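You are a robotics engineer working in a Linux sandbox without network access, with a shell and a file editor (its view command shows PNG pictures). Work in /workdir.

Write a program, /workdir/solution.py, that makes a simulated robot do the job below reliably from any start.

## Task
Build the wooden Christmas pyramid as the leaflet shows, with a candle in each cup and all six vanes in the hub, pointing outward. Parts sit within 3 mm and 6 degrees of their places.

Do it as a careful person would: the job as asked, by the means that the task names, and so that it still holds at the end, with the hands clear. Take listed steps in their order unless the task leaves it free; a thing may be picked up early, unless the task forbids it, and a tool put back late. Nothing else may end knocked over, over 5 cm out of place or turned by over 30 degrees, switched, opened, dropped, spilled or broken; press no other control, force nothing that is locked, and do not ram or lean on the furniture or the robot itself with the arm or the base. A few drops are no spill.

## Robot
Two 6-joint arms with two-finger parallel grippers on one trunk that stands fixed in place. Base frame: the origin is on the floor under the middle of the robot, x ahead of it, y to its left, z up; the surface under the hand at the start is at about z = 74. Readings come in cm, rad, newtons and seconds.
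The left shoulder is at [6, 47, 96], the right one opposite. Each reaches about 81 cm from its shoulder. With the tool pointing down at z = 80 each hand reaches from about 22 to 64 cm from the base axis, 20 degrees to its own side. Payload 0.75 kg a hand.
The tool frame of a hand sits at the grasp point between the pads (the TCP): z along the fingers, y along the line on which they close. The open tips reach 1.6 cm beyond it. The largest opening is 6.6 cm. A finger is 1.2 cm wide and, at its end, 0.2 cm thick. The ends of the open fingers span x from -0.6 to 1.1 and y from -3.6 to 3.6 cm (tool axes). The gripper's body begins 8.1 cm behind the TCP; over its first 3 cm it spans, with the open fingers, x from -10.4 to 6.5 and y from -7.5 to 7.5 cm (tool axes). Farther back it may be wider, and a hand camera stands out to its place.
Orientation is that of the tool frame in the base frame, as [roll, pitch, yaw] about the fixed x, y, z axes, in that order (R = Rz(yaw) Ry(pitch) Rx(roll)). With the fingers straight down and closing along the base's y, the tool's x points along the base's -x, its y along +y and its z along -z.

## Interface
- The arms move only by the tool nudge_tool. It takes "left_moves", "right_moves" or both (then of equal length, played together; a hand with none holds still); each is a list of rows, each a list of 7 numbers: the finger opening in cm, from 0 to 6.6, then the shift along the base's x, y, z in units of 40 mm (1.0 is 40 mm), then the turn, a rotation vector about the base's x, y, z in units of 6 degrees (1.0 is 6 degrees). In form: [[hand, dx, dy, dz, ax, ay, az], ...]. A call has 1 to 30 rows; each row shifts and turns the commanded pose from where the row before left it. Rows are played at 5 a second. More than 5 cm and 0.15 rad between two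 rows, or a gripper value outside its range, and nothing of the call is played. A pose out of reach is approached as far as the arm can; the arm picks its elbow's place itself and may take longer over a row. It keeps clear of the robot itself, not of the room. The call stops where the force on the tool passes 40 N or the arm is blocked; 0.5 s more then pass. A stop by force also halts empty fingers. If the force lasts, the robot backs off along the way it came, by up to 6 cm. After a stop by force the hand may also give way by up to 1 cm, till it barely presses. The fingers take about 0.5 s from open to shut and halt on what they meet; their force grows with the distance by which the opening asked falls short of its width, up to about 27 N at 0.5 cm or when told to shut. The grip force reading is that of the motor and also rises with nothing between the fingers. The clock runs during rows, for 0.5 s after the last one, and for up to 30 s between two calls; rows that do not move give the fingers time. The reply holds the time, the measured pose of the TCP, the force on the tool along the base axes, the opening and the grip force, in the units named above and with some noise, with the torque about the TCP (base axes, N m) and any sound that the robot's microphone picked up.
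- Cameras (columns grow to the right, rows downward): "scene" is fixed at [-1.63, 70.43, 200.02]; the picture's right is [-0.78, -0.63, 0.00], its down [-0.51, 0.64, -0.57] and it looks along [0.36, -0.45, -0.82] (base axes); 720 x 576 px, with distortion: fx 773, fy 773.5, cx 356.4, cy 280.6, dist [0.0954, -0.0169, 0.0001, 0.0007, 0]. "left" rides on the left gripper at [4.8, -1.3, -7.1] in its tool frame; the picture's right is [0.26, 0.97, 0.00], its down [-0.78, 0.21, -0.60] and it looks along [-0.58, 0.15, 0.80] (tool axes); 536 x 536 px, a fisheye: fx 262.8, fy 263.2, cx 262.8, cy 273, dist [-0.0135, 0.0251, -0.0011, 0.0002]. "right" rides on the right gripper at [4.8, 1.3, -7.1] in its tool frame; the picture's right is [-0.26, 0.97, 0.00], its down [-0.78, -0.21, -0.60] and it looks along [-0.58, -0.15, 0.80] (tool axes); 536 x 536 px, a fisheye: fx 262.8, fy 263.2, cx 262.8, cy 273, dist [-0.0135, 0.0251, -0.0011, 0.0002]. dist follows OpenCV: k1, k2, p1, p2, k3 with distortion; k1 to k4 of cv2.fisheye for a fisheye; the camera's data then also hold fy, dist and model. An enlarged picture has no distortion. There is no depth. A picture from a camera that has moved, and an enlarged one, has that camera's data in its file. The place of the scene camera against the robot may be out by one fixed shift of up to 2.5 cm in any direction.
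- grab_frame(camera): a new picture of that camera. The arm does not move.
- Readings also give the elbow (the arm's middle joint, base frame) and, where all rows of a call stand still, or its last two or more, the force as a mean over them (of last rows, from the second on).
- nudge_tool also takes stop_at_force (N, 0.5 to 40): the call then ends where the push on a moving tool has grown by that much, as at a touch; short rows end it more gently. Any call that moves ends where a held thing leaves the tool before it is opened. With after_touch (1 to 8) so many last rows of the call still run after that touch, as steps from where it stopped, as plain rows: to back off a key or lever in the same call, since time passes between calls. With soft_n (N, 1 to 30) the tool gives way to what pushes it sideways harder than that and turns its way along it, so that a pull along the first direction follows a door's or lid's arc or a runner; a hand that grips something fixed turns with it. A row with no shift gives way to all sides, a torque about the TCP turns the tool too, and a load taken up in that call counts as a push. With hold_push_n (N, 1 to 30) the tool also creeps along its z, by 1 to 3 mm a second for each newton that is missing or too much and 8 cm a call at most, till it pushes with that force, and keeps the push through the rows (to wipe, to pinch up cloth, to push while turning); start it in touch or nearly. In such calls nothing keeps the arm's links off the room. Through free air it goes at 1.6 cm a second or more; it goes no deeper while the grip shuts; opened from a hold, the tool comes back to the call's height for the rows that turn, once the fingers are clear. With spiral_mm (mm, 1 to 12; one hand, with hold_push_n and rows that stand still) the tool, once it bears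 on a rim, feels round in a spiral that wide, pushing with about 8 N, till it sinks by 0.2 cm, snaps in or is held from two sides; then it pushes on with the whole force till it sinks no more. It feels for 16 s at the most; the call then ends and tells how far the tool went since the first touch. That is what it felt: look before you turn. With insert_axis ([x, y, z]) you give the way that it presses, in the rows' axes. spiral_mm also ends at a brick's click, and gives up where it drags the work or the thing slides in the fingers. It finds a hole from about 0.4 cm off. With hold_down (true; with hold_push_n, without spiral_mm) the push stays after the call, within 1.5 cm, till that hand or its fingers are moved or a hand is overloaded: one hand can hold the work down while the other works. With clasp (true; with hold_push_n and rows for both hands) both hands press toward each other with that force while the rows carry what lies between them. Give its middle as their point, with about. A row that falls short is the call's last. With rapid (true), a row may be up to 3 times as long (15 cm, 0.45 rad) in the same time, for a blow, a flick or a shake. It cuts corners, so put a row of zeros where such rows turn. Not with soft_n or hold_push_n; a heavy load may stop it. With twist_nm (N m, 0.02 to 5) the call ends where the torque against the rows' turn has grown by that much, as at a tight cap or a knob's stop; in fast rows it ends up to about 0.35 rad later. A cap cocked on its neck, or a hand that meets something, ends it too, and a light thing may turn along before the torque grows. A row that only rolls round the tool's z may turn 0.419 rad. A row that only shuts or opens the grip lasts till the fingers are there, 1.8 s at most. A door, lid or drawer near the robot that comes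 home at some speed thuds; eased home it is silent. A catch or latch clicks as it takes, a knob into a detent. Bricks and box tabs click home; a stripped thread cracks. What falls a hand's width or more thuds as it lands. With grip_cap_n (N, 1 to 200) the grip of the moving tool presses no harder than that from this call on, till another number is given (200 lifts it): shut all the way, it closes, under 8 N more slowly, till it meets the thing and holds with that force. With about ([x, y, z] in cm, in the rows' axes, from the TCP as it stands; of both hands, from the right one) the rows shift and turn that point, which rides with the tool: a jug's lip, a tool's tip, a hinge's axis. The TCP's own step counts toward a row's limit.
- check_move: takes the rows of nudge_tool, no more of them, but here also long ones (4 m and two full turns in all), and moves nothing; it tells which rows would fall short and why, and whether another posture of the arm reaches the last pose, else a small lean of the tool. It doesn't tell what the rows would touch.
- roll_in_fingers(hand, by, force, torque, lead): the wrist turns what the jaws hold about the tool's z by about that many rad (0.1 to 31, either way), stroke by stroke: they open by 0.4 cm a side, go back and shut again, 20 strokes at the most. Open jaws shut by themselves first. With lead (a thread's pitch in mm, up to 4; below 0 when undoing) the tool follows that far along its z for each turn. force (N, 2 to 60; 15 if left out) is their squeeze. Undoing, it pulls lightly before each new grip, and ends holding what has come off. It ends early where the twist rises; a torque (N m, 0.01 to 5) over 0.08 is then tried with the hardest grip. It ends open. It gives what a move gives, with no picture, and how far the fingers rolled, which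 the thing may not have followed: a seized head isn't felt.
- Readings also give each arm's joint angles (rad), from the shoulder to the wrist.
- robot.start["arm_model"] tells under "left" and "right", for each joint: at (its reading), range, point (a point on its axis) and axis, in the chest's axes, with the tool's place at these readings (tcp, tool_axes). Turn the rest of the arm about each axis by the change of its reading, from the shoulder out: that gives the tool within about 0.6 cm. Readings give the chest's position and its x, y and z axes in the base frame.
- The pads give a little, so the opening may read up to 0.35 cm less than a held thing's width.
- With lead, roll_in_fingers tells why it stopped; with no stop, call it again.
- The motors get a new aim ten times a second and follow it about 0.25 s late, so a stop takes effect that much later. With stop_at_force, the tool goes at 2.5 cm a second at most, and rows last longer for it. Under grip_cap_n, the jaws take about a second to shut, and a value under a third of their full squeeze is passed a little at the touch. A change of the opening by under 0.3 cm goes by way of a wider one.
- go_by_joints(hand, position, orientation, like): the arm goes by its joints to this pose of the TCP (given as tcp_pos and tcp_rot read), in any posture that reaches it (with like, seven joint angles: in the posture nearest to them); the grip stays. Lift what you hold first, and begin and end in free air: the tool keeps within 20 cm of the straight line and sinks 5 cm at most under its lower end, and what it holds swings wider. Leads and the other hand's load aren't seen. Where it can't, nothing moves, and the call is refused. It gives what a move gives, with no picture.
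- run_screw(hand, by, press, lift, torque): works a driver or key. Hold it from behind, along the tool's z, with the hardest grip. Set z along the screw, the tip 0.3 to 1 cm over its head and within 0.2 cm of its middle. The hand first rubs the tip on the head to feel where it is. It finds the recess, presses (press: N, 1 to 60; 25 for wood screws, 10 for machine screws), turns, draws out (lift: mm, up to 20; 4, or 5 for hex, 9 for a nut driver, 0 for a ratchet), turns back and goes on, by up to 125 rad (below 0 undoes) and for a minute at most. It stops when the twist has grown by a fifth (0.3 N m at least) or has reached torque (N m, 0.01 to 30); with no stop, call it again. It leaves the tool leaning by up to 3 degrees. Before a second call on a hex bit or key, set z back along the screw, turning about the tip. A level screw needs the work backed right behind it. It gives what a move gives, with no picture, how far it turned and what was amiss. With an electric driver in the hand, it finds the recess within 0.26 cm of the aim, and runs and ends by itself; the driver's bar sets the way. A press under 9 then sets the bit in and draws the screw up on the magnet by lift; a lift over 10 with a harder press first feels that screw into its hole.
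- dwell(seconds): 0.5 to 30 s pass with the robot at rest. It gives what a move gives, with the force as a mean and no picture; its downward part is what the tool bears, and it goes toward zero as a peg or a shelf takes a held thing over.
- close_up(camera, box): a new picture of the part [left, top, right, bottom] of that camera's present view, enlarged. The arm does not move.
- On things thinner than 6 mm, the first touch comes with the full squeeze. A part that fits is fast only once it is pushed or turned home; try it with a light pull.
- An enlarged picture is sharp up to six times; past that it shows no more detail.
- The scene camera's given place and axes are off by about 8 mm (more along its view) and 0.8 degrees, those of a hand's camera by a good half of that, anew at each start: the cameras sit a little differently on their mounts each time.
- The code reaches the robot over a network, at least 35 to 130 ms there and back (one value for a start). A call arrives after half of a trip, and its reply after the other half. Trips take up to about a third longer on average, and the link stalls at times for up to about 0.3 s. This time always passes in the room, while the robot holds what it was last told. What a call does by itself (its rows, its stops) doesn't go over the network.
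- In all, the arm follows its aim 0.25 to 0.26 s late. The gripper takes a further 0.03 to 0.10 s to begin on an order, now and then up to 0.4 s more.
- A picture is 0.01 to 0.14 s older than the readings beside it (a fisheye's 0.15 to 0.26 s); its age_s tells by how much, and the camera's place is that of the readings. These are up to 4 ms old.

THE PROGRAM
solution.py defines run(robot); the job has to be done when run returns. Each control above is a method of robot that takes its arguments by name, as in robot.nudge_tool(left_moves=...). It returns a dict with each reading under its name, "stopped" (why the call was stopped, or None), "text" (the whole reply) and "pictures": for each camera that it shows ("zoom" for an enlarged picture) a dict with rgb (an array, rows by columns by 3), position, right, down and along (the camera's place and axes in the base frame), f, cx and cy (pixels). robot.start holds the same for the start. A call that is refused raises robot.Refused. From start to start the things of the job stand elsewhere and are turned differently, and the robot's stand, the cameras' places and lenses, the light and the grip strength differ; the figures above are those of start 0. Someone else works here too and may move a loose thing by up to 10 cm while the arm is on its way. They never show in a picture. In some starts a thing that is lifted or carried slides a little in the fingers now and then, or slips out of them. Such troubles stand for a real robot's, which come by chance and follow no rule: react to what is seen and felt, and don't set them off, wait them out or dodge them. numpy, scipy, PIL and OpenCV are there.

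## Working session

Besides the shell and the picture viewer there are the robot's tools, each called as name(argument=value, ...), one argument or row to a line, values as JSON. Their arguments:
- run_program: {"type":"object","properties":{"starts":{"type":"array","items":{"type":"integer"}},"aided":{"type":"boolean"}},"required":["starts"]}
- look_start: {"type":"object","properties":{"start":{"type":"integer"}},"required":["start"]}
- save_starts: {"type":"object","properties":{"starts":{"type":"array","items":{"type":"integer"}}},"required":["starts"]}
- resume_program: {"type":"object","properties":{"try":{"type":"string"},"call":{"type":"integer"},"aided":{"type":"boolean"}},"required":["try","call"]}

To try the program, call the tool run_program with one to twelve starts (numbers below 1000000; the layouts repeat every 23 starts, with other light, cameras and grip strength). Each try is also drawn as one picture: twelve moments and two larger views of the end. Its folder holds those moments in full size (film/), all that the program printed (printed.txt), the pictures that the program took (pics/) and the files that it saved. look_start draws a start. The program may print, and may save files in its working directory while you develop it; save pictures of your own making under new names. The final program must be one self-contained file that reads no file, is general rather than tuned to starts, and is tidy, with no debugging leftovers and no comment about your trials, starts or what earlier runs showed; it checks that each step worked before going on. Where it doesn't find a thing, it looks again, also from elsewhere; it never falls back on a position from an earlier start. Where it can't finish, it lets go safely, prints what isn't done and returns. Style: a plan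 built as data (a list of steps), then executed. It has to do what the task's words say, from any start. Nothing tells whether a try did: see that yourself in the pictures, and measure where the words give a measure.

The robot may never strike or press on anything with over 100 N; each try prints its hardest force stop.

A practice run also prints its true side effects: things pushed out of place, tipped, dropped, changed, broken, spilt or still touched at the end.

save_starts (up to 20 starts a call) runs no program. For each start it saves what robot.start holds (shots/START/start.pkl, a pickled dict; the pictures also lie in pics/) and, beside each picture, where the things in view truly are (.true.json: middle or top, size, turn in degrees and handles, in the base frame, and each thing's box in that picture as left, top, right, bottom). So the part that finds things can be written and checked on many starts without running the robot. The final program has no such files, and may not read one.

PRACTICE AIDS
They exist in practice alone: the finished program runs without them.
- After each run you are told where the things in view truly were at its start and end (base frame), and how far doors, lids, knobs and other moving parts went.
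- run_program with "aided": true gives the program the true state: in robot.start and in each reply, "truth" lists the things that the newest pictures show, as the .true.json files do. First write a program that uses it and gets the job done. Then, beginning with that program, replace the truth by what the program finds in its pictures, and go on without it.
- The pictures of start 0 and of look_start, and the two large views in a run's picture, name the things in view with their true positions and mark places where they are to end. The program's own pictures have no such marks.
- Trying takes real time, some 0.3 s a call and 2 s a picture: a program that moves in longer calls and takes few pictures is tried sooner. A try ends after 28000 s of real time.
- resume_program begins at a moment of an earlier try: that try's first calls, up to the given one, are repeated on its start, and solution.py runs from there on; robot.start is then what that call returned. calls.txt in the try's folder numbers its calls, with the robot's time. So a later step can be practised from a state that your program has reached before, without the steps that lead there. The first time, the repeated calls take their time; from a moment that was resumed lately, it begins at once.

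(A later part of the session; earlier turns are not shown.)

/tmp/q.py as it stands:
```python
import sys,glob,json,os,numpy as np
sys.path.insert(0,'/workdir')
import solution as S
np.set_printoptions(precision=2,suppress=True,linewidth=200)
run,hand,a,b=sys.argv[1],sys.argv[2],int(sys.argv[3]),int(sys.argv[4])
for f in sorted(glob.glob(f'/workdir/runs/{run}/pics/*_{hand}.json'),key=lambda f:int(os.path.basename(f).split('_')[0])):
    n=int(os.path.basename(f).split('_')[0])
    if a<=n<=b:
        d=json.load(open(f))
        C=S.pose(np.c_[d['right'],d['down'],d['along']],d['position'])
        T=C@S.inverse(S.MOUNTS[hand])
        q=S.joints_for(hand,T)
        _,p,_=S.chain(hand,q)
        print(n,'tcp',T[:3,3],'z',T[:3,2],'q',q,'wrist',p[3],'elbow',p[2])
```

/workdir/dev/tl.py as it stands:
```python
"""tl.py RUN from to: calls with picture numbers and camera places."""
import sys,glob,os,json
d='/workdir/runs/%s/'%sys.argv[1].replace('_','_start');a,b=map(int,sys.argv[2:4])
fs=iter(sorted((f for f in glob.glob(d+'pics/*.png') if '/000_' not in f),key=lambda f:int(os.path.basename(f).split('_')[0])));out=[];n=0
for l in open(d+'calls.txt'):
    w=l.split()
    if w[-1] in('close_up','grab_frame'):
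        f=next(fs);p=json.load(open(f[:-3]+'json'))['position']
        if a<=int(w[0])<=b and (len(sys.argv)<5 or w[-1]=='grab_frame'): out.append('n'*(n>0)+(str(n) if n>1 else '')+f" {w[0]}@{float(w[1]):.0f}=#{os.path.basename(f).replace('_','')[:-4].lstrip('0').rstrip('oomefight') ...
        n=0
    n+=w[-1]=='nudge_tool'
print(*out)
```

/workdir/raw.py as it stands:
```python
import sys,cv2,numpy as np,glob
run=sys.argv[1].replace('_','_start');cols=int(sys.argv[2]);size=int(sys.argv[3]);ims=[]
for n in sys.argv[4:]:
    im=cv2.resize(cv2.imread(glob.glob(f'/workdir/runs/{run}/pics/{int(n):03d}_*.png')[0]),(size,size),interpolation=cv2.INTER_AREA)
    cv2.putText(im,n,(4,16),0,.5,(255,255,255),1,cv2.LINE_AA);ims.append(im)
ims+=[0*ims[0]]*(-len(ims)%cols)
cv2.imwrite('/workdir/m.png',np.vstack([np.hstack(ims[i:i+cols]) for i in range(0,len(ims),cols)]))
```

run_program(
  starts=[460,461,462,463,464,465,466,467,468,469,470,471],
)

```text
start 460: the program ran to its end; ended at 1656 s after 1165 calls; force stops 0; side effects: none; picture: runs/050_start460/film.png
truly, at the start (base frame, cm): pyramid base middle [51.9, 6.3, 83.0], turned -102.0 degrees; small red candle middle [35.3, 35.8, 78.1], turned -97.0 degrees; small red candle middle [34.8, 31.8, 78.1], turned -97.0 degrees; small red candle middle [34.3, 27.9, 78.1], turned -97.0 degrees; small red candle middle [33.8, 23.9, 78.1], turned -97.0 degrees; carousel spindle middle [43.1, 35.7, 83.4], turned -73.0 degrees; turned fir middle [60.2, 24.9, 78.0], turned -69.0 degrees; red crossbar middle [69.0, 39.8, 74.6], turned 152.0 degrees; fan hub middle [55.5, -17.7, 76.6], turned -89.0 degrees; fan vane middle [41.2, -11.1, 76.6], turned -2.0 degrees; fan vane middle [41.1, -16.1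, 76.6], turned -2.0 degrees; fan vane middle [58.9, -28.5, 75.0], turned 35.0 degrees; fan vane middle [31.7, -28.4, 75.9], turned -62.0 degrees; fan vane middle [47.2, -30.5, 75.0], turned -23.0 degrees; fan vane middle [46.9, -46.0, 75.0], turned 50.0 degrees; candle block middle [34.6, 29.9, 75.0], turned -97.0 degrees
truly, at the end (base frame, cm): pyramid base middle [52.0, 6.3, 83.0], turned -102.0 degrees; small red candle middle [59.7, 11.3, 79.8], turned -56.0 degrees; small red candle middle [47.0, 14.0, 79.8], turned 137.0 degrees; small red candle middle [56.9, -1.4, 79.8], turned -177.0 degrees; small red candle middle [44.2, 1.4, 79.8], turned -57.0 degrees; carousel spindle middle [51.9, 6.3, 86.1], turned 97.0 degrees; turned fir middle [51.9, 6.3, 82.6], turned -22.0 degrees; red crossbar middle [52.0, 6.2, 91.1], turned 78.0 degrees; fan hub middle [51.9, 6.3, 95.8], turned -25.0 degrees; fan vane middle [45.1, 9.5, 95.5], turned 155.0 degrees; fan vane middle [51.5, 13.8, 95.5], turned 92.0 degrees; fan vane middle [58.8, 3.0, 95.5], turned -25.0 degrees; fan vane middle [58.2, 10.5, 95.5], turned 33.0 degrees; fan vane middle [52.6, -1.3, 95.5], turned -85.0 degrees; fan vane middle [45.7, 1.9, 95.5], turned -145.0 degrees; candle block middle [34.7, 29.8, 75.0], turned -97.0 degrees
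The pyramid is built.

start 461: the program ran to its end; ended at 1555 s after 1066 calls; force stops 0; side effects: none; picture: runs/050_start461/film.png
truly, at the start (base frame, cm): pyramid base middle [52.9, 11.3, 83.0], turned -167.0 degrees; small red candle middle [32.8, 41.7, 78.1], turned -74.0 degrees; small red candle middle [33.9, 37.8, 78.1], turned -74.0 degrees; small red candle middle [35.0, 34.0, 78.1], turned -74.0 degrees; small red candle middle [36.1, 30.1, 78.1], turned -74.0 degrees; carousel spindle middle [50.3, 43.9, 84.4], turned -89.0 degrees; turned fir middle [63.3, 30.7, 78.0], turned -76.0 degrees; red crossbar middle [67.5, 45.6, 74.6], turned -149.0 degrees; fan hub middle [64.5, -9.1, 76.6], turned -3.0 degrees; fan vane middle [46.8, -11.7, 75.0], turned 90.0 degrees; fan vane middle [34.2, 18.9, 75.0], turned -110.0 degrees; fan vane middle [32.7, -32.8, 75.0], turned -101.0 degrees; fan vane middle [35.8, -6.6, 76.0], turned -96.0 degrees; fan vane middle [57.1, -21.1, 75.0], turned -178.0 degrees; fan vane middle [43.2, -34.5, 75.3], turned 85.0 degrees; candle block middle [34.5, 35.9, 75.0], turned -74.0 degrees
truly, at the end (base frame, cm): pyramid base middle [47.6, 12.1, 83.0], turned -157.0 degrees; small red candle middle [44.2, 3.6, 79.8], turned -38.0 degrees; small red candle middle [51.0, 20.7, 79.8], turned -141.0 degrees; small red candle middle [56.1, 8.7, 79.8], turned 7.0 degrees; small red candle middle [39.1, 15.5, 79.8], turned -142.0 degrees; carousel spindle middle [47.6, 12.1, 86.1], turned -142.0 degrees; turned fir middle [47.6, 12.1, 82.6], turned -145.0 degrees; red crossbar middle [47.6, 12.2, 91.1], turned -157.0 degrees; fan hub middle [47.7, 12.2, 95.8], turned 1.0 degrees; fan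 vane middle [51.3, 18.8, 95.5], turned 61.0 degrees; fan vane middle [40.1, 12.0, 95.5], turned -179.0 degrees; fan vane middle [55.2, 12.4, 95.5], turned 1.0 degrees; fan vane middle [44.0, 5.5, 95.5], turned -119.0 degrees; fan vane middle [43.9, 18.7, 95.5], turned 119.0 degrees; fan vane middle [51.6, 5.7, 95.5], turned -59.0 degrees; candle block middle [34.5, 35.9, 75.0], turned -75.0 degrees
The pyramid is built.

start 462: the program ran to its end; ended at 2202 s after 1410 calls; force stops 0; side effects: none; picture: runs/050_start462/film.png
truly, at the start (base frame, cm): pyramid base middle [57.2, 16.5, 83.0], turned -87.0 degrees; small red candle middle [41.2, 44.8, 78.1], turned -81.0 degrees; small red candle middle [41.9, 40.8, 78.1], turned -81.0 degrees; small red candle middle [42.5, 36.9, 78.1], turned -81.0 degrees; small red candle middle [43.1, 32.9, 78.1], turned -81.0 degrees; carousel spindle middle [55.9, 59.5, 83.4], turned -160.0 degrees; turned fir middle [60.1, 36.7, 78.0], turned -21.0 degrees; red crossbar middle [75.9, 36.8, 74.6], turned -91.0 degrees; fan hub middle [68.2, -13.3, 76.6], turned -43.0 degrees; fan vane middle [36.6, -15.3, 75.0], turned -100.0 degrees; fan vane middle [52.0, -1.0, 75.0], turned -51.0 degrees; fan vane middle [38.6, 13.2, 75.0], turned 95.0 degrees; fan vane middle [52.5, -33.1, 75.0], turned -124.0 degrees; fan vane middle [54.3, -14.0, 75.0], turned -97.0 degrees; fan vane middle [45.8, -23.8, 76.6], turned 0.0 degrees; vane block middle [41.6, -11.3, 75.3], turned -90.0 degrees
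truly, at the end (base frame, cm): pyramid base middle [52.4, 16.6, 83.0], turned -73.0 degrees; small red candle middle [48.1, 8.5, 79.8], turned -132.0 degrees; small red candle middle [60.6, 12.3, 79.8], turned 107.0 degrees; small red candle middle [56.7, 24.8, 79.8], turned 2.0 degrees; small red candle middle [44.3, 20.9, 79.8], turned -87.0 degrees; carousel spindle middle [52.4, 16.6, 86.1], turned 139.0 degrees; turned fir middle [52.5, 16.7, 82.6], turned -22.0 degrees; red crossbar middle [52.4, 16.6, 91.1], turned -73.0 degrees; fan hub middle [52.4, 16.7, 95.8], turned -2.0 degrees; fan vane middle [56.4, 23.0, 95.5], turned 58.0 degrees; fan vane middle [59.9, 16.3, 95.5], turned -2.0 degrees; fan vane middle [55.9, 9.9, 95.5], turned -62.0 degrees; fan vane middle [44.8, 16.8, 95.5], turned -180.0 degrees; fan vane middle [48.3, 10.3, 95.5], turned -122.0 degrees; fan vane middle [48.8, 23.4, 95.5], turned 118.0 degrees; candle block middle [42.3, 38.8, 75.0], turned -81.0 degrees
Setback: the vane is not where it was
Setback: the vane is not where it was
Setback: the vane is not where it was
The pyramid is built.

start 463: the program ran to its end; ended at 2366 s after 995 calls; force stops 0; side effects: none; picture: runs/050_start463/film.png
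truly, at the start (base frame, cm): pyramid base middle [59.5, 11.7, 83.0], turned -103.0 degrees; small red candle middle [39.1, 44.3, 78.1], turned -95.0 degrees; small red candle middle [38.8, 40.3, 78.1], turned -95.0 degrees; small red candle middle [38.5, 36.3, 78.1], turned -95.0 degrees; small red candle middle [38.2, 32.3, 78.1], turned -95.0 degrees; carousel spindle middle [49.9, 52.9, 83.9], turned -22.0 degrees; turned fir middle [41.2, 9.0, 78.0], turned -88.0 degrees; red crossbar middle [57.0, 30.5, 74.6], turned -18.0 degrees; fan hub middle [58.3, -21.9, 76.6], turned -70.0 degrees; fan vane middle [56.2, -13.3, 75.0], turned 174.0 degrees; fan vane middle [44.5, -5.6, 76.6], turned 0.0 degrees; fan vane middle [44.4, -10.6, 76.6], turned 0.0 degrees; fan vane middle [48.2, -25.4, 75.0], turned -83.0 degrees; fan vane middle [60.7, -35.7, 75.0], turned -52.0 degrees; fan vane middle [47.0, -43.7, 75.0], turned -124.0 degrees; vane block middle [40.2, -13.1, 75.3], turned -90.0 degrees
truly, at the end (base frame, cm): pyramid base middle [55.7, 11.6, 83.0], turned -113.0 degrees; small red candle middle [59.2, 3.1, 79.8], turned 168.0 degrees; small red candle middle [64.2, 15.0, 79.8], turned -84.0 degrees; small red candle middle [47.2, 8.1, 79.8], turned -85.0 degrees; small red candle middle [52.2, 20.1, 79.8], turned -70.0 degrees; carousel spindle middle [41.9, 25.2, 83.4], turned 123.0 degrees; turned fir middle [40.5, 8.8, 78.0], turned -89.0 degrees; red crossbar middle [57.0, 30.5, 74.6], turned -18.0 degrees; fan hub middle [58.3, -21.9, 76.6], turned -70.0 degrees; fan vane middle [56.2, -13.3, 75.0], turned 174.0 degrees; fan vane middle [44.5, -5.6, 76.6], turned 0.0 degrees; fan vane middle [44.4, -10.6, 76.6], turned 0.0 degrees; fan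 vane middle [48.2, -25.4, 75.0], turned -83.0 degrees; fan vane middle [60.7, -35.7, 75.0], turned -52.0 degrees; fan vane middle [47.0, -43.7, 75.0], turned -124.0 degrees; candle block middle [38.7, 38.4, 75.0], turned -94.0 degrees
Setback: the base is not where it was
Setback: the base is not where it was
Setback: the base is not where it was
Setback: the base is not where it was
Setback: the base is not where it was
Setback: the base is not where it was
Setback: the base is not where it was
Setback: the base is not where it was
Setback: the base is not where it was
Setback: the base is not where it was
Setback: the base is not where it was
Setback: the base is not where it was
Setback: the base is not where it was
Setback: the base is not where it was
Setback: the base is not where it was
Setback: the base is not where it was
Setback: the base is not where it was
Setback: the base is not where it was
Setback: the base is not where it was
Setback: the base is not where it was
Setback: the base is not where it was
Setback: the base is not where it was
Setback: the base is not where it was
Setback: the base is not where it was
Setback: the base is not where it was
Not done: spindle in the bearing, fir over the spindle, crossbar on the posts, hub on the spindle, vane 1 in the hub, vane 2 in the hub, vane 3 in the hub, vane 4 in the hub, vane 5 in the hub, vane 6 in the hub

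start 464: the program ran to its end; ended at 1718 s after 1161 calls; force stops 0; side effects: none; picture: runs/050_start464/film.png
truly, at the start (base frame, cm): pyramid base middle [48.3, 2.4, 83.0], turned -90.0 degrees; small red candle middle [39.4, 40.8, 78.1], turned -96.0 degrees; small red candle middle [39.0, 36.9, 78.1], turned -96.0 degrees; small red candle middle [38.5, 32.9, 78.1], turned -96.0 degrees; small red candle middle [38.1, 28.9, 78.1], turned -96.0 degrees; carousel spindle middle [57.7, 42.9, 83.9], turned -80.0 degrees; turned fir middle [48.1, 21.7, 78.0], turned 7.0 degrees; red crossbar middle [58.7, 24.7, 74.6], turned 110.0 degrees; fan hub middle [61.0, -15.7, 76.6], turned -171.0 degrees; fan vane middle [31.4, 16.3, 75.0], turned -130.0 degrees; fan vane middle [32.3, -9.2, 76.0], turned 98.0 degrees; fan vane middle [32.4, -49.7, 75.0], turned 138.0 degrees; fan vane middle [48.0, -27.1, 75.0], turned -11.0 degrees; fan vane middle [33.5, -24.0, 76.6], turned -4.0 degrees; fan vane middle [49.8, -43.6, 75.0], turned -31.0 degrees; candle block middle [38.8, 34.9, 75.0], turned -96.0 degrees
truly, at the end (base frame, cm): pyramid base middle [48.3, 2.4, 83.0], turned -90.0 degrees; small red candle middle [41.9, -4.1, 79.8], turned -89.0 degrees; small red candle middle [54.9, -4.0, 79.8], turned -133.0 degrees; small red candle middle [41.8, 8.9, 79.8], turned -149.0 degrees; small red candle middle [54.8, 8.9, 79.8], turned 75.0 degrees; carousel spindle middle [48.4, 2.4, 86.1], turned -60.0 degrees; turned fir middle [48.4, 2.5, 82.6], turned 126.0 degrees; red crossbar middle [48.3, 2.4, 91.1], turned 90.0 degrees; fan hub middle [48.3, 2.4, 95.8], turned 89.0 degrees; fan vane middle [41.7, 6.1, 95.5], turned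 152.0 degrees; fan vane middle [48.4, -5.2, 95.5], turned -89.0 degrees; fan vane middle [55.0, 6.1, 95.5], turned 29.0 degrees; fan vane middle [54.9, -1.4, 95.5], turned -30.0 degrees; fan vane middle [41.8, -1.4, 95.5], turned -151.0 degrees; fan vane middle [48.5, 10.0, 95.5], turned 89.0 degrees; candle block middle [38.8, 34.9, 75.0], turned -96.0 degrees
The pyramid is built.

start 465: the program ran to its end; ended at 1834 s after 1263 calls; force stops 0; side effects: none; picture: runs/050_start465/film.png
truly, at the start (base frame, cm): pyramid base middle [54.5, 0.4, 83.0], turned 19.0 degrees; small red candle middle [34.6, 28.9, 78.1], turned -84.0 degrees; small red candle middle [35.0, 25.0, 78.1], turned -84.0 degrees; small red candle middle [35.4, 21.0, 78.1], turned -84.0 degrees; small red candle middle [35.9, 17.0, 78.1], turned -84.0 degrees; carousel spindle middle [49.2, 41.6, 83.9], turned 66.0 degrees; turned fir middle [55.5, 20.8, 78.0], turned 65.0 degrees; red crossbar middle [70.9, 22.7, 74.6], turned -8.0 degrees; fan hub middle [46.5, -22.9, 76.6], turned 96.0 degrees; fan vane middle [33.3, -4.3, 75.0], turned 46.0 degrees; fan vane middle [59.8, -32.2, 75.0], turned -105.0 degrees; fan vane middle [31.6, -40.2, 75.0], turned -112.0 degrees; fan vane middle [41.2, -31.5, 76.6], turned 0.0 degrees; fan vane middle [31.1, -26.7, 75.0], turned 75.0 degrees; fan vane middle [57.7, -42.9, 75.0], turned -23.0 degrees; candle block middle [35.2, 23.0, 75.0], turned -84.0 degrees
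truly, at the end (base frame, cm): pyramid base middle [54.5, 0.4, 83.0], turned 19.0 degrees; small red candle middle [62.8, -3.6, 79.8], turned -166.0 degrees; small red candle middle [46.2, 4.4, 79.8], turned -70.0 degrees; small red candle middle [58.6, 8.7, 79.8], turned 80.0 degrees; small red candle middle [50.5, -7.8, 79.8], turned -56.0 degrees; carousel spindle middle [54.5, 0.5, 86.1], turned 135.0 degrees; turned fir middle [54.6, 0.5, 82.6], turned 13.0 degrees; red crossbar middle [54.6, 0.4, 91.1], turned -161.0 degrees; fan hub middle [54.5, 0.5, 95.8], turned -51.0 degrees; fan vane middle [57.1, 7.6, 95.5], turned 69.0 degrees; fan vane middle [59.3, -5.4, 95.5], turned -51.0 degrees; fan vane middle [47.0, -0.7, 95.5], turned -171.0 degrees; fan vane middle [49.7, 6.3, 95.5], turned 129.0 degrees; fan vane middle [52.0, -6.7, 95.5], turned -109.0 degrees; fan vane middle [62.0, 1.7, 95.5], turned 9.0 degrees; vane block middle [37.2, -29.1, 75.3], turned -89.0 degrees
The pyramid is built.

start 466: the program ran to its end; ended at 1731 s after 1178 calls; force stops 0; side effects: none; picture: runs/050_start466/film.png
truly, at the start (base frame, cm): pyramid base middle [50.9, 13.4, 83.0], turned -78.0 degrees; small red candle middle [28.8, 43.2, 78.1], turned -73.0 degrees; small red candle middle [30.0, 39.4, 78.1], turned -73.0 degrees; small red candle middle [31.1, 35.6, 78.1], turned -73.0 degrees; small red candle middle [32.3, 31.7, 78.1], turned -73.0 degrees; carousel spindle middle [58.3, 59.3, 83.9], turned -169.0 degrees; turned fir middle [51.3, 36.7, 78.0], turned 22.0 degrees; red crossbar middle [64.0, 45.9, 74.6], turned 0.0 degrees; fan hub middle [49.9, -11.6, 76.6], turned -66.0 degrees; fan vane middle [29.1,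 13.1, 75.0], turned -164.0 degrees; fan vane middle [36.2, -6.5, 76.6], turned 0.0 degrees; fan vane middle [36.2, -11.5, 76.6], turned 0.0 degrees; fan vane middle [27.9, -31.7, 75.0], turned -95.0 degrees; fan vane middle [36.2, -21.5, 76.6], turned 0.0 degrees; fan vane middle [51.6, -25.7, 75.0], turned -7.0 degrees; vane block middle [32.0, -14.0, 75.3], turned -90.0 degrees
truly, at the end (base frame, cm): pyramid base middle [50.9, 13.4, 83.0], turned -78.0 degrees; small red candle middle [45.9, 5.6, 79.8], turned -165.0 degrees; small red candle middle [56.0, 21.0, 79.8], turned 28.0 degrees; small red candle middle [58.6, 8.3, 79.8], turned -63.0 degrees; small red candle middle [43.3, 18.4, 79.8], turned -172.0 degrees; carousel spindle middle [50.9, 13.3, 86.1], turned 131.0 degrees; turned fir middle [50.9, 13.3, 82.6], turned -14.0 degrees; red crossbar middle [51.0, 13.3, 91.1], turned -78.0 degrees; fan hub middle [50.9, 13.3, 95.8], turned 101.0 degrees; fan vane middle [52.3, 5.9, 95.5], turned -79.0 degrees; fan vane middle [43.7, 15.8, 95.5], turned 161.0 degrees; fan vane middle [49.6, 20.8, 95.5], turned 99.0 degrees; fan vane middle [45.2, 8.4, 95.5], turned -139.0 degrees; fan vane middle [56.7, 18.3, 95.5], turned 40.0 degrees; fan vane middle [58.0, 10.8, 95.5], turned -19.0 degrees; candle block middle [30.7, 37.1, 75.0], turned -73.0 degrees
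The pyramid is built.

start 467: the program ran to its end; ended at 2014 s after 1375 calls; force stops 0; side effects: none; picture: runs/050_start467/film.png
truly, at the start (base frame, cm): pyramid base middle [55.8, 2.8, 83.0], turned -89.0 degrees; small red candle middle [33.7, 35.2, 78.1], turned -78.0 degrees; small red candle middle [34.5, 31.3, 78.1], turned -78.0 degrees; small red candle middle [35.4, 27.4, 78.1], turned -78.0 degrees; small red candle middle [36.3, 23.5, 78.1], turned -78.0 degrees; carousel spindle middle [49.2, 41.8, 83.9], turned 141.0 degrees; turned fir middle [32.1, 9.8, 78.0], turned -159.0 degrees; red crossbar middle [65.3, 31.5, 74.6], turned -134.0 degrees; fan hub middle [58.2, -18.2, 76.6], turned -53.0 degrees; fan vane middle [35.0, -7.7, 75.0], turned 133.0 degrees; fan vane middle [44.4, -19.7, 75.0], turned 97.0 degrees; fan vane middle [43.0, -49.1, 75.0], turned -2.0 degrees; fan vane middle [41.2, -31.5, 76.6], turned 0.0 degrees; fan vane middle [62.8, -33.8, 75.0], turned 109.0 degrees; fan vane middle [37.5, -43.3, 76.0], turned 0.0 degrees; vane block middle [37.0, -29.0, 75.3], turned -90.0 degrees
truly, at the end (base frame, cm): pyramid base middle [52.1, 1.7, 83.0], turned -101.0 degrees; small red candle middle [47.0, 9.4, 79.8], turned -41.0 degrees; small red candle middle [59.7, 6.8, 79.8], turned -71.0 degrees; small red candle middle [57.3, -5.9, 79.8], turned -122.0 degrees; small red candle middle [44.5, -3.4, 79.8], turned 107.0 degrees; carousel spindle middle [52.1, 1.8, 86.1], turned -91.0 degrees; turned fir middle [52.2, 1.8, 82.6], turned -5.0 degrees; red crossbar middle [52.1, 1.7, 91.1], turned 79.0 degrees; fan hub middle [52.1, 1.7, 95.8], turned -167.0 degrees; fan vane middle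 [50.0, -5.5, 95.5], turned -106.0 degrees; fan vane middle [57.3, -3.8, 95.5], turned -47.0 degrees; fan vane middle [54.3, 9.0, 95.5], turned 73.0 degrees; fan vane middle [47.0, 7.3, 95.5], turned 133.0 degrees; fan vane middle [59.5, 3.5, 95.5], turned 13.0 degrees; fan vane middle [44.8, -0.2, 95.5], turned -164.0 degrees; candle block middle [35.0, 29.2, 75.0], turned -77.0 degrees
The pyramid is built.

start 468: the program ran to its end; ended at 1686 s after 1138 calls; force stops 0; side effects: none; picture: runs/050_start468/film.png
truly, at the start (base frame, cm): pyramid base middle [51.1, -3.3, 83.0], turned 90.0 degrees; small red candle middle [27.9, 29.2, 78.1], turned -78.0 degrees; small red candle middle [28.8, 25.3, 78.1], turned -78.0 degrees; small red candle middle [29.7, 21.4, 78.1], turned -78.0 degrees; small red candle middle [30.5, 17.5, 78.1], turned -78.0 degrees; carousel spindle middle [38.2, 24.6, 83.4], turned 103.0 degrees; turned fir middle [30.6, -2.9, 78.0], turned 42.0 degrees; red crossbar middle [58.3, 24.1, 74.6], turned 53.0 degrees; fan hub middle [57.5, -26.9, 76.6], turned -75.0 degrees; fan vane middle [41.7, -20.1, 75.0], turned -177.0 degrees; fan vane middle [30.7, -13.6, 75.0], turned 177.0 degrees; fan vane middle [26.3, -34.9, 75.0], turned 86.0 degrees; fan vane middle [45.4, -29.6, 75.0], turned -13.0 degrees; fan vane middle [48.8, -41.0, 75.0], turned -10.0 degrees; fan vane middle [34.7, -44.8, 75.3], turned 93.0 degrees; spindle block middle [42.5, 15.9, 75.0], turned -88.0 degrees
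truly, at the end (base frame, cm): pyramid base middle [51.2, -3.3, 83.0], turned 90.0 degrees; small red candle middle [44.7, 3.2, 79.8], turned -150.0 degrees; small red candle middle [57.7, 3.2, 79.8], turned 105.0 degrees; small red candle middle [44.6, -9.8, 79.8], turned 167.0 degrees; small red candle middle [57.7, -9.8, 79.8], turned -75.0 degrees; carousel spindle middle [51.1, -3.3, 86.1], turned -30.0 degrees; turned fir middle [51.1, -3.2, 82.6], turned -66.0 degrees; red crossbar middle [51.2, -3.3, 91.1], turned -90.0 degrees; fan hub middle [51.1, -3.3, 95.8], turned -172.0 degrees; fan vane middle [48.4, -10.4, 95.5], turned -110.0 degrees; fan vane middle [54.0, 3.7, 95.5], turned 68.0 degrees; fan vane middle [43.6, -4.3, 95.5], turned -172.0 degrees; fan vane middle [58.6, -2.2, 95.5], turned 8.0 degrees; fan vane middle [55.9, -9.2, 95.5], turned -51.0 degrees; fan vane middle [46.5, 2.7, 95.5], turned 128.0 degrees; vane block middle [32.0, -34.0, 75.3], turned -90.0 degrees
The pyramid is built.

start 469: the program ran to its end; ended at 2031 s after 1338 calls; force stops 0; side effects: none; picture: runs/050_start469/film.png
truly, at the start (base frame, cm): pyramid base middle [54.2, -1.1, 83.0], turned 174.0 degrees; small red candle middle [33.9, 25.2, 78.1], turned -84.0 degrees; small red candle middle [34.3, 21.2, 78.1], turned -84.0 degrees; small red candle middle [34.8, 17.3, 78.1], turned -84.0 degrees; small red candle middle [35.2, 13.3, 78.1], turned -84.0 degrees; carousel spindle middle [47.8, 43.6, 83.9], turned 152.0 degrees; turned fir middle [32.7, 34.2, 78.0], turned -80.0 degrees; red crossbar middle [69.9, 21.2, 74.6], turned -103.0 degrees; fan hub middle [62.8, -20.8, 76.6], turned -88.0 degrees; fan vane middle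 [34.3, 1.9, 75.0], turned 137.0 degrees; fan vane middle [49.8, -21.1, 75.0], turned 102.0 degrees; fan vane middle [56.6, -48.7, 75.0], turned -13.0 degrees; fan vane middle [63.5, -36.1, 75.0], turned -51.0 degrees; fan vane middle [39.8, -31.9, 76.6], turned 10.0 degrees; fan vane middle [40.7, -36.8, 76.6], turned 10.0 degrees; candle block middle [34.5, 19.3, 75.0], turned -84.0 degrees
truly, at the end (base frame, cm): pyramid base middle [54.2, -1.2, 83.0], turned 174.0 degrees; small red candle middle [48.5, 6.0, 79.8], turned -156.0 degrees; small red candle middle [61.4, 4.5, 79.8], turned 129.0 degrees; small red candle middle [47.1, -7.0, 79.8], turned -172.0 degrees; small red candle middle [60.0, -8.4, 79.8], turned -111.0 degrees; carousel spindle middle [54.2, -1.2, 86.1], turned -152.0 degrees; turned fir middle [54.3, -1.2, 82.6], turned 23.0 degrees; red crossbar middle [54.3, -1.3, 91.1], turned 174.0 degrees; fan hub middle [54.2, -1.2, 95.8], turned 125.0 degrees; fan vane middle [57.5, 5.7, 95.5], turned 65.0 degrees; fan vane middle [51.1, -8.1, 95.5], turned -114.0 degrees; fan vane middle [61.8, -0.6, 95.5], turned 5.0 degrees; fan vane middle [58.5, -7.4, 95.5], turned -55.0 degrees; fan vane middle [49.9, 5.1, 95.5], turned 124.0 degrees; fan vane middle [46.7, -1.8, 95.5], turned -175.0 degrees; vane block middle [34.5, -25.2, 75.3], turned -79.0 degrees
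Setback: the hub is not where it was
The pyramid is built.

start 470: the program ran to its end; ended at 1826 s after 1241 calls; force stops 0; side effects: none; picture: runs/050_start470/film.png
truly, at the start (base frame, cm): pyramid base middle [54.8, 9.0, 83.0], turned -90.0 degrees; small red candle middle [36.2, 43.8, 78.1], turned -92.0 degrees; small red candle middle [36.0, 39.8, 78.1], turned -92.0 degrees; small red candle middle [35.8, 35.8, 78.1], turned -92.0 degrees; small red candle middle [35.7, 31.8, 78.1], turned -92.0 degrees; carousel spindle middle [35.4, 55.7, 83.9], turned -81.0 degrees; turned fir middle [38.4, 24.0, 78.0], turned -42.0 degrees; red crossbar middle [54.4, 30.0, 74.6], turned -18.0 degrees; fan hub middle [60.0, -13.9, 76.6], turned 137.0 degrees; fan vane middle [32.2, -4.8, 75.0], turned -99.0 degrees; fan vane middle [37.6, 7.6, 75.0], turned -47.0 degrees; fan vane middle [41.9, -18.5, 76.6], turned 0.0 degrees; fan vane middle [54.0, -36.6, 75.0], turned -110.0 degrees; fan vane middle [41.8, -28.5, 76.6], turned 0.0 degrees; fan vane middle [30.6, -28.5, 75.0], turned 79.0 degrees; vane block middle [37.7, -21.0, 75.3], turned -90.0 degrees
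truly, at the end (base frame, cm): pyramid base middle [54.8, 9.0, 83.0], turned -90.0 degrees; small red candle middle [48.3, 15.5, 79.8], turned -178.0 degrees; small red candle middle [48.4, 2.5, 79.8], turned -178.0 degrees; small red candle middle [61.4, 2.6, 79.8], turned 118.0 degrees; small red candle middle [61.3, 15.6, 79.8], turned -15.0 degrees; carousel spindle middle [54.8, 9.0, 86.1], turned 122.0 degrees; turned fir middle [54.8, 9.0, 82.6], turned -116.0 degrees; red crossbar middle [54.9, 9.0, 91.1], turned 90.0 degrees; fan hub middle [54.8, 9.0, 95.8], turned -84.0 degrees; fan vane middle [48.7, 4.5, 95.5], turned -144.0 degrees; fan vane middle [61.0, 13.4, 95.5], turned 34.0 degrees; fan vane middle [47.9, 12.1, 95.5], turned 156.0 degrees; fan vane middle [55.6, 1.5, 95.5], turned -84.0 degrees; fan vane middle [54.2, 16.6, 95.5], turned 94.0 degrees; fan vane middle [61.7, 5.9, 95.5], turned -24.0 degrees; candle block middle [35.8, 37.9, 75.0], turned -93.0 degrees
Setback: the base is not where it was
The pyramid is built.

start 471: the program ran to its end; ended at 1790 s after 1216 calls; force stops 0; side effects: none; picture: runs/050_start471/film.png
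truly, at the start (base frame, cm): pyramid base middle [52.4, 0.5, 83.0], turned -93.0 degrees; small red candle middle [34.1, 32.6, 78.1], turned -96.0 degrees; small red candle middle [33.7, 28.6, 78.1], turned -96.0 degrees; small red candle middle [33.3, 24.7, 78.1], turned -96.0 degrees; small red candle middle [32.9, 20.7, 78.1], turned -96.0 degrees; carousel spindle middle [51.5, 20.4, 83.4], turned -130.0 degrees; turned fir middle [31.7, 10.7, 78.0], turned 111.0 degrees; red crossbar middle [64.7, 22.0, 74.6], turned -109.0 degrees; fan hub middle [57.9, -35.0, 76.6], turned -163.0 degrees; fan vane middle [43.2, -19.2, 76.6], turned -1.0 degrees; fan vane middle [33.6, -13.1, 75.0], turned -172.0 degrees; fan vane middle [62.0, -19.8, 75.0], turned 106.0 degrees; fan vane middle [47.3, -33.5, 75.0], turned -97.0 degrees; fan vane middle [33.5, -26.5, 75.0], turned -104.0 degrees; fan vane middle [39.1, -45.7, 76.1], turned 67.0 degrees; vane block middle [38.9, -31.7, 75.3], turned -91.0 degrees
truly, at the end (base frame, cm): pyramid base middle [49.8, -3.6, 83.0], turned -87.0 degrees; small red candle middle [42.9, 2.6, 79.8], turned -58.0 degrees; small red candle middle [43.6, -10.5, 79.8], turned 91.0 degrees; small red candle middle [56.6, -9.7, 79.8], turned -102.0 degrees; small red candle middle [55.9, 3.3, 79.8], turned -11.0 degrees; carousel spindle middle [49.8, -3.6, 86.1], turned -55.0 degrees; turned fir middle [49.8, -3.6, 82.6], turned 26.0 degrees; red crossbar middle [49.8, -3.6, 91.1], turned -87.0 degrees; fan hub middle [49.7, -3.6, 95.8], turned 108.0 degrees; fan vane middle [44.6, -9.3, 95.5], turned -132.0 degrees; fan vane middle [47.4, 3.6, 95.5], turned 107.0 degrees; fan vane middle [57.1, -5.2, 95.5], turned -12.0 degrees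; fan vane middle [54.8, 2.0, 95.5], turned 48.0 degrees; fan vane middle [52.1, -10.9, 95.5], turned -72.0 degrees; fan vane middle [42.3, -1.9, 95.5], turned 166.0 degrees; vane block middle [38.8, -31.6, 75.3], turned -90.0 degrees
The pyramid is built.
```

```bash
cd /workdir && python3 dev/tl.py 050_463 300 470 | fold -w 220; cat src/72_survey.py
```

```text
n16 316@484=#354z(41,11,94)  318@485=#357z(43,-13,86) n3 323@500=#362z(52,64,107)  325@502=#364l(52,64,107) n 328@505=#367z(52,59,99) n 331@508=#370z(52,57,97) n6 339@518=#379z(52,56,99) n2 343@531=#383z(47,12,121) n 346
@533=#386l(47,12,121)  348@534=#388r(20,-46,109) n3 353@560=#394r(31,8,96) n 356@568=#397r(54,-17,92) n2 360@578=#401r(43,7,109) n2 364@590=#406r(60,-18,88) n4 370@608=#412z(47,12,121) n 373@610=#415l(47,12,121)  375@612
=#417r(20,-46,110) n3 380@635=#423r(36,-4,102) n2 384@645=#427r(57,-14,94) n 387@652=#430r(33,14,102) n2 391@664=#435r(61,-22,88) n3 396@681=#440z(47,12,121) n 399@683=#443l(47,12,121)  401@685=#445r(19,-46,109) n3 406@7
10=#451r(42,1,106) n2 410@720=#455r(62,-19,93) n2 414@732=#459r(33,13,98) n 417@740=#463r(53,-21,88) n3 422@757=#468z(47,12,121) n 425@759=#471l(47,12,121)  427@760=#473r(19,-46,110) n3 432@784=#479r(38,5,104) n2 436@794
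=#483r(60,-20,94) n 439@800=#486r(30,-1,92) n2 443@814=#490r(61,-16,91) n4 449@832=#497z(47,12,121) n 452@834=#500l(47,12,121)  454@835=#502r(19,-46,109) n3 459@860=#507r(32,9,100) n 462@868=#510r(64,-14,97) n 465@876=#5
14r(30,14,96) n2 469@886=#518r(50,-23,83)
STATIONS = [(34, 14, 103, -15, 0), (46, 12, 105, -45, 15), (50, 30, 104, -25, 10),
            (50, 48, 104, -10, 5), (36, 54, 103, 15, -5), (33, 34, 102, -60, 0)]
FOUND, FARTHEST = 0.45, 80.0


def station(hand, x, y, z, yaw, lean):
    R = about_z(-SIDE[hand] * yaw * DEG) @ about_y(np.pi - lean * DEG)
    return pose(R, [x, -SIDE[hand] * y, z])


def overview(arm, stray=0.0):
    """Wide views from above one arm's half of the table."""
    park(arm.partner)
    views = []
    for numbers in STATIONS:
        T = station(arm.hand, *(numbers + stray * RANDOM.uniform(-1, 1, 5) * [6, 7, 0, 40, 10]))
        if slack(joints_for(arm.hand, T)) > 0 and find_route(arm, T):
            travel(arm, T)
            views.append(arm.cell.picture(arm))
    return views


def revisit(cell, views, measure=lambda view: None):
    """Measure in earlier views, then place their cameras by all that is known."""
    for action in (measure, cell.situate):
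        for view in views:
            cell.recall(view.readings)
            action(view)
    cell.recall(cell.reply)


def usual_places(cell, kind):
    """The free holes in the block in which parts of this kind come, and their free seats."""
    block, holes = HOMES.get(kind, (None, []))
    seats = [Seat(thing, hole, None) for thing in cell.all(block) for hole in holes]
    if any(thing.handled and thing.kind == kind for thing in cell.kit):
        seats += free_seats(cell, next(step for step in PLAN if step.part == kind))
    return [seat for seat in seats if all(norm(seat.T[:3, 3] - thing.T[:3, 3]) > 1 for thing in cell.all(kind))]


def discover(cell, thing, views, near=None, least=FOUND):
    """Look for a thing in the views and, if it is there, note its place."""
    def inside(points):
        depths = [cell.inland(points)] + ([] if thing.kind == "leaflet" else [FARTHEST - points[..., 0]])
        return np.min(depths + ([] if near is None else [23 - norm((points - near)[..., :2], axis=-1)]), axis=0)

    seats, count = usual_places(cell, thing.kind), len(SLOTS) if thing.kind == "hub" else 2
    likely = [seat.T @ T for seat in seats for T in (SYMMETRIES["hub"][:4] if thing.kind == "hub" else [np.eye(4)])]
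    riders = [other.body for other in cell.kit if other.found and thing in other.stack[1:]]
    mark, T = Search(views, cell.bodies() + riders).check(*thing.body, 0, 3) if riders else (0, None)
    if mark <= least:
        mark, T = Search(views, cell.bodies()).find(thing.shape, inside, likely)
    if mark > least:
        if any(other.parent is thing for other in cell.kit):
            T = min((T @ pose(about_z(2 * np.pi * k / count)) for k in range(count)), key=lambda T: apart(T, thing.T))
        thing.lay(T, 0.4)
        for seat in seats:
            if seat.holds(thing, 0.8, 15):
                thing.seat, at, doubt = (seat, T, 0.2) if seat.mouths else (None, seat.T, 0.05)
                thing.put(seat.host, at, [0.1, 0.1, doubt], 0.03, seat.T)
        thing.found, thing.origin = True, thing.T
        revisit(cell, views, lambda view: cell.track(thing, view))


def take_stock(cell, views, near=None):
    """Strike off the things that have gone from their places, and look for all that are missing."""
    gone = []
    revisit(cell, views, lambda view: gone.extend(cell.scan(view)))
    for thing in gone:
        thing.found = gone.count(thing) < 2
    for thing in cell.kit:
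        if not thing.found:
            discover(cell, thing, views, near)


def find_base(cell, views):
    """Find the base in a single view, bring all views into agreement on it, and let them decide where its posts are."""
    cell.table = Search(views, []).table_outline()
    base, best = cell.kit[0], (0, None)
    for view in sorted(views, key=lambda view: abs(view.T[1, 3]))[:6]:
        if best[0] < 0.65:
            found = Search([view], []).find(base.shape, cell.inland)
            best = max(best, found, key=lambda pair: pair[0])
    mark, T = best
    for _ in range(2 if mark > FOUND else 0):
        if apart(T, base.T) > 5:
            base.lay(T, 2.0)
            base.found, base.origin = True, base.T
            views.sort(key=lambda view: norm(view.T[:3, 3] - base.middle))
            revisit(cell, views, lambda view: cell.track(base, view))
            cell.table = Search(views, cell.bodies()).table_outline()
            T = max(lookalikes(*base.body), key=lambda twin: Search(views, []).check(base.shape, twin, 0)[0])
    return base.found


def survey(cell):
    """Learn where the cameras sit, how the readings err and where everything lies."""
    views = []
    for arm in cell.arms.values():
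        arm.glide(shifted(arm.T, Z * max(0.5, 103 - arm.T[2, 3])), 2)
    for stray in (0, 1, 1):
        fresh = []
        for arm in cell.arms.values():
            own = overview(arm, stray)
            for shape, T in finger_bodies(np.eye(4), WIDE):
                finger = Frame(cell.belief, arm, T, spread(0.03, 0.004))
                revisit(cell, own, lambda view: cell.measure(finger, shape, view, []))
            fresh += own
        views = fresh + views[:6]
        if cell.things or find_base(cell, views):
            take_stock(cell, views)
        if all(thing.found for thing in cell.kit if thing.shape.portable or thing.kind == "base"):
            break
```

View /workdir/runs/050_start463/film.png

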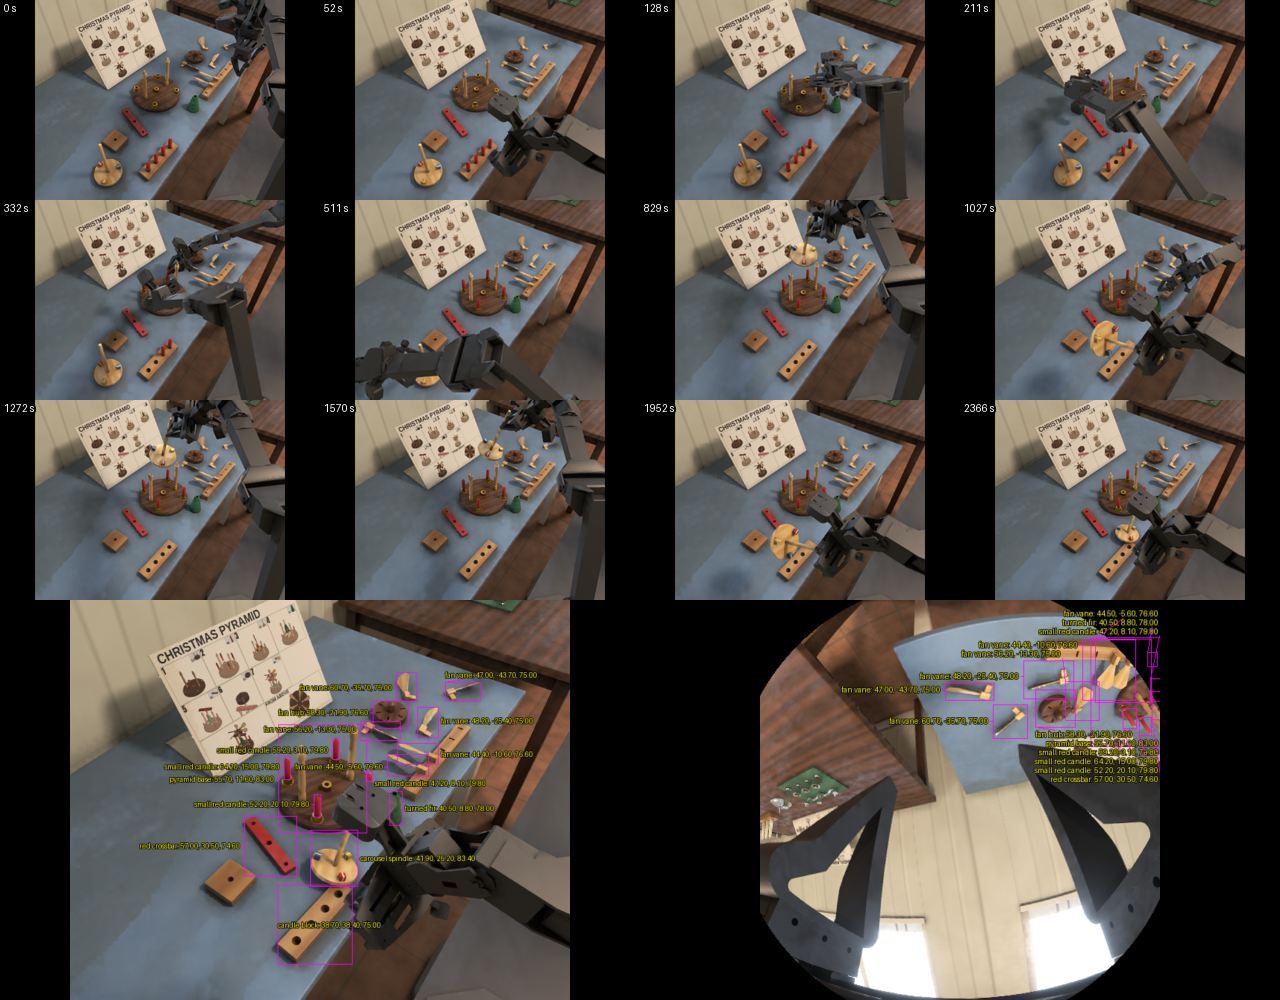

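```bash
cd /workdir && python3 raw.py 050_463 4 460 379 383 386 412; python3 /tmp/q.py 050_start463 left 380 420; cat src/40_view.py | sed -n 1,140p
```

```text
386 tcp [ 48.68  10.67 112.8 ] z [ 0.7   0.07 -0.71] q [ 0.92  0.44  0.92 -0.65  1.36 -2.07] wrist [ 34.76   9.33 127.05] elbow [ 16.97  32.63 120.67]
415 tcp [ 48.55  10.64 112.67] z [ 0.7   0.08 -0.71] q [ 0.92  0.44  0.93 -0.67  1.36 -2.05] wrist [ 34.57   9.11 126.85] elbow [ 16.9   32.55 120.65]
# ---------------------------------------------------------------- pictures

LENS_RIM, PALM_RIM = 1.03, 0.6
FINGER_TINT = np.array([1.08, 1.0, 0.92])


def likeness(rgb):
    """How well colours match each material, along a new last axis."""
    level = np.log(rgb + np.float32(8))
    rg, gb, light = level[..., 0] - level[..., 1], level[..., 1] - level[..., 2], rgb.max(-1)
    return np.stack([
        ramp(rg + gb, 0.12, 0.28) * ramp(rg + 0.4 * gb, 0.05, 0.13) * ramp(gb - rg, -0.2, -0.05),
        ramp(rg, 0.03, 0.15) * ramp(rg - gb, 0.85, 0.6) * ramp(gb - rg, 0.3, 0.1),
        ramp(rg - gb, 0.22, 0.45) * ramp(rg, 0.22, 0.42),
        ramp(gb - rg, 0.2, 0.4) * ramp(rg, -0.02, -0.12),
        ramp(gb - rg, 0.1, 0.3) * ramp(gb, 0.35, 0.6) * ramp(rg, -0.15, -0.05),
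        ramp(light, 100, 70) * ramp(np.abs(rg) + np.abs(gb), 0.5, 0.3),
        ramp(light, 100, 140) * ramp(rg + gb, -0.1, 0) * ramp(rg + gb, 0.6, 0.45),
        ramp(rg + gb, -0.04, -0.12) * ramp(gb, 0.08, 0.03) * ramp(light, 60, 90),
        np.ones_like(rg)], -1)


class View:
    """One picture with its lens and, once situated, the place of its camera."""

    def __init__(self, picture, balance=1.0):
        self.arm = self.readings = self.T = self.robot = None
        self.rgb = cv2.GaussianBlur(np.asarray(picture["rgb"], np.float32), (0, 0), 0.7) * np.float32(balance)
        self.size = np.array(self.rgb.shape[1::-1])
        self.focal = np.array([picture["f"], picture.get("fy", picture["f"])])
        self.centre = np.array([picture["cx"], picture["cy"]])
        self.fisheye = picture.get("model") == "fisheye"
        self.dist = picture.get("dist")

    @cached_property
    def materials(self):
        return np.moveaxis(likeness(self.rgb) * 255, -1, 0).astype(np.uint8)

    def project(self, points):
        """Pixels of points in the camera's axes."""
        flat, depth, k = points[..., :2], points[..., 2:], self.dist
        if self.fisheye:
            r = norm(flat, axis=-1, keepdims=True) + 1e-9
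            a = np.arctan2(r, depth)
            flat = flat / r * a * np.polyval([*k[3::-1], 1], np.minimum(a * a, 2.5))
        else:
            flat = flat / np.maximum(depth, 0.01)
            if k is not None:
                r2 = np.minimum((flat * flat).sum(-1, keepdims=True), 1.5)
                skew = np.array([k[3], k[2]])
                flat = flat * (1 + k[0] * r2 + k[1] * r2 * r2 + 2 * (flat @ skew)[..., None]) + r2 * skew
        return flat * self.focal + self.centre

    def holds(self, pixels, border=3):
        inside = ((pixels > border) & (pixels < self.size - 1 - border)).all(-1)
        if self.fisheye:
            angles = (pixels - self.centre) / self.focal
            inside &= (norm(angles, axis=-1) < LENS_RIM) & (angles[..., 1] < PALM_RIM)
        return inside

    def uncovered(self, bodies):
        """The pixels that show none of the bodies."""
        mask = np.ones(self.size[::-1], np.uint8)
        for shape, T in bodies:
            for hull in shape.hulls:
                if len(hull) <= 16:
                    hull = (hull[:, None] + hull).reshape(-1, 3) / 2
                points = place(inverse(self.T) @ T, hull)
                points = points[points[:, 2] > 0.15 * norm(points, axis=1)]
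                if len(points):
                    outline = cv2.convexHull(self.project(points).round().astype(np.int32))
                    cv2.polylines(cv2.fillConvexPoly(mask, outline, 0), [outline], True, 0, 3)
        return mask > 0

    def white_balance(self, fingers):
        """Colour gains that take out most of the cast that shows on the black fingers."""
        pixels = np.argwhere(~self.uncovered(fingers))
        cast = np.median(self.rgb[tuple(pixels[self.holds(pixels[:, ::-1])].T)], axis=0) / FINGER_TINT + 1
        return np.clip(cast.mean() / cast, 0.8, 1.25) ** 0.7

    def votes(self, points, colour, mask):
        """How well the colour shows at each point, and whether the point is in view and on the mask."""
        pixels = self.project(unplace(self.T, points).astype(np.float32))
        u, v = np.moveaxis(np.clip(pixels + 0.5, 0, self.size - 1).astype(int), -1, 0)
        seen = self.holds(pixels) & mask[v, u]
        return seen * self.materials[colour][v, u] / 255, seen

    def sample(self, pixels):
        flat = pixels.reshape(len(pixels), -1, 2).astype(np.float32)
        found = cv2.remap(self.rgb, flat, None, cv2.INTER_LINEAR, borderMode=cv2.BORDER_REPLICATE)
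        return found.reshape(*pixels.shape[:-1], 3)

    def frames(self, points, along, side):
        """Pixel, outward normal in the picture and pixels per cm for edge points in the camera's axes."""
        pixels = self.project(points)
        normals = unit(self.project(points + 1e-3 * along) - pixels)[:, ::-1] * [1, -1]
        scale = ((self.project(points + 1e-3 * side) - pixels) * normals).sum(1) * 1e3
        return pixels, normals * np.sign(scale)[:, None], np.abs(scale)

    def edges_near(self, pixels, normals, colour, rim, reach):
        """The likeliest edges on each normal: their offsets in pixels and their weights."""
        steps = np.arange(-reach - 5, reach + 6)
        lines = pixels[:, None] + steps[:, None] * normals[:, None]
        beside = (normals[:, ::-1] * [1, -1])[:, None, None] * np.array([-2.5, -0.8, 0.8, 2.5])[:, None]
        strips = self.sample(lines[:, :, None] + beside)
        profile = strips.mean(2)
        level = uniform_filter1d(profile, 13, axis=1, mode="nearest")[:, 1:-1] + 14

        def contrast(change):
            grey = change.mean(-1, keepdims=True)
            return np.sqrt(grey[..., 0] ** 2 + 3 * ((change - grey) ** 2).sum(-1))

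        change = profile[:, 2:] - profile[:, :-2]
        level = level[:, 4:-4]
        before, power, after = (contrast(change[:, 4 + k:change.shape[1] - 4 + k] / level) for k in (-1, 0, 1))
        askew = contrast((strips[:, 5:-5, 3] - strips[:, 5:-5, 0]) / level) / 2.5
        match = likeness(profile)[np.arange(len(pixels)), :, colour]
        inner, outer = match[:, 2:-8], match[:, 8:-2]
        match = np.where(rim[:, None], inner * (1 - 0.5 * outer), 0.6 * np.minimum(inner, outer))
        match = np.where(colour[:, None] == HOLE, change[:, 4:-4].sum(-1) < 0, match)
        weight = (0.06 + match) * power ** 2 / (power ** 2 + 0.008) * ramp(askew / (power + 1e-6), 0.7, 0.3)
        weight *= (power > before) & (power >= after) & (power > 0.03)
        offset = steps[5:-5] + np.clip((after - before) / (2 * (2 * power - before - after) + 1e-6), -0.5, 0.5)
        best = np.argsort(-weight, axis=1)[:, :4]
        return np.take_along_axis(offset, best, 1), np.take_along_axis(weight, best, 1)
```

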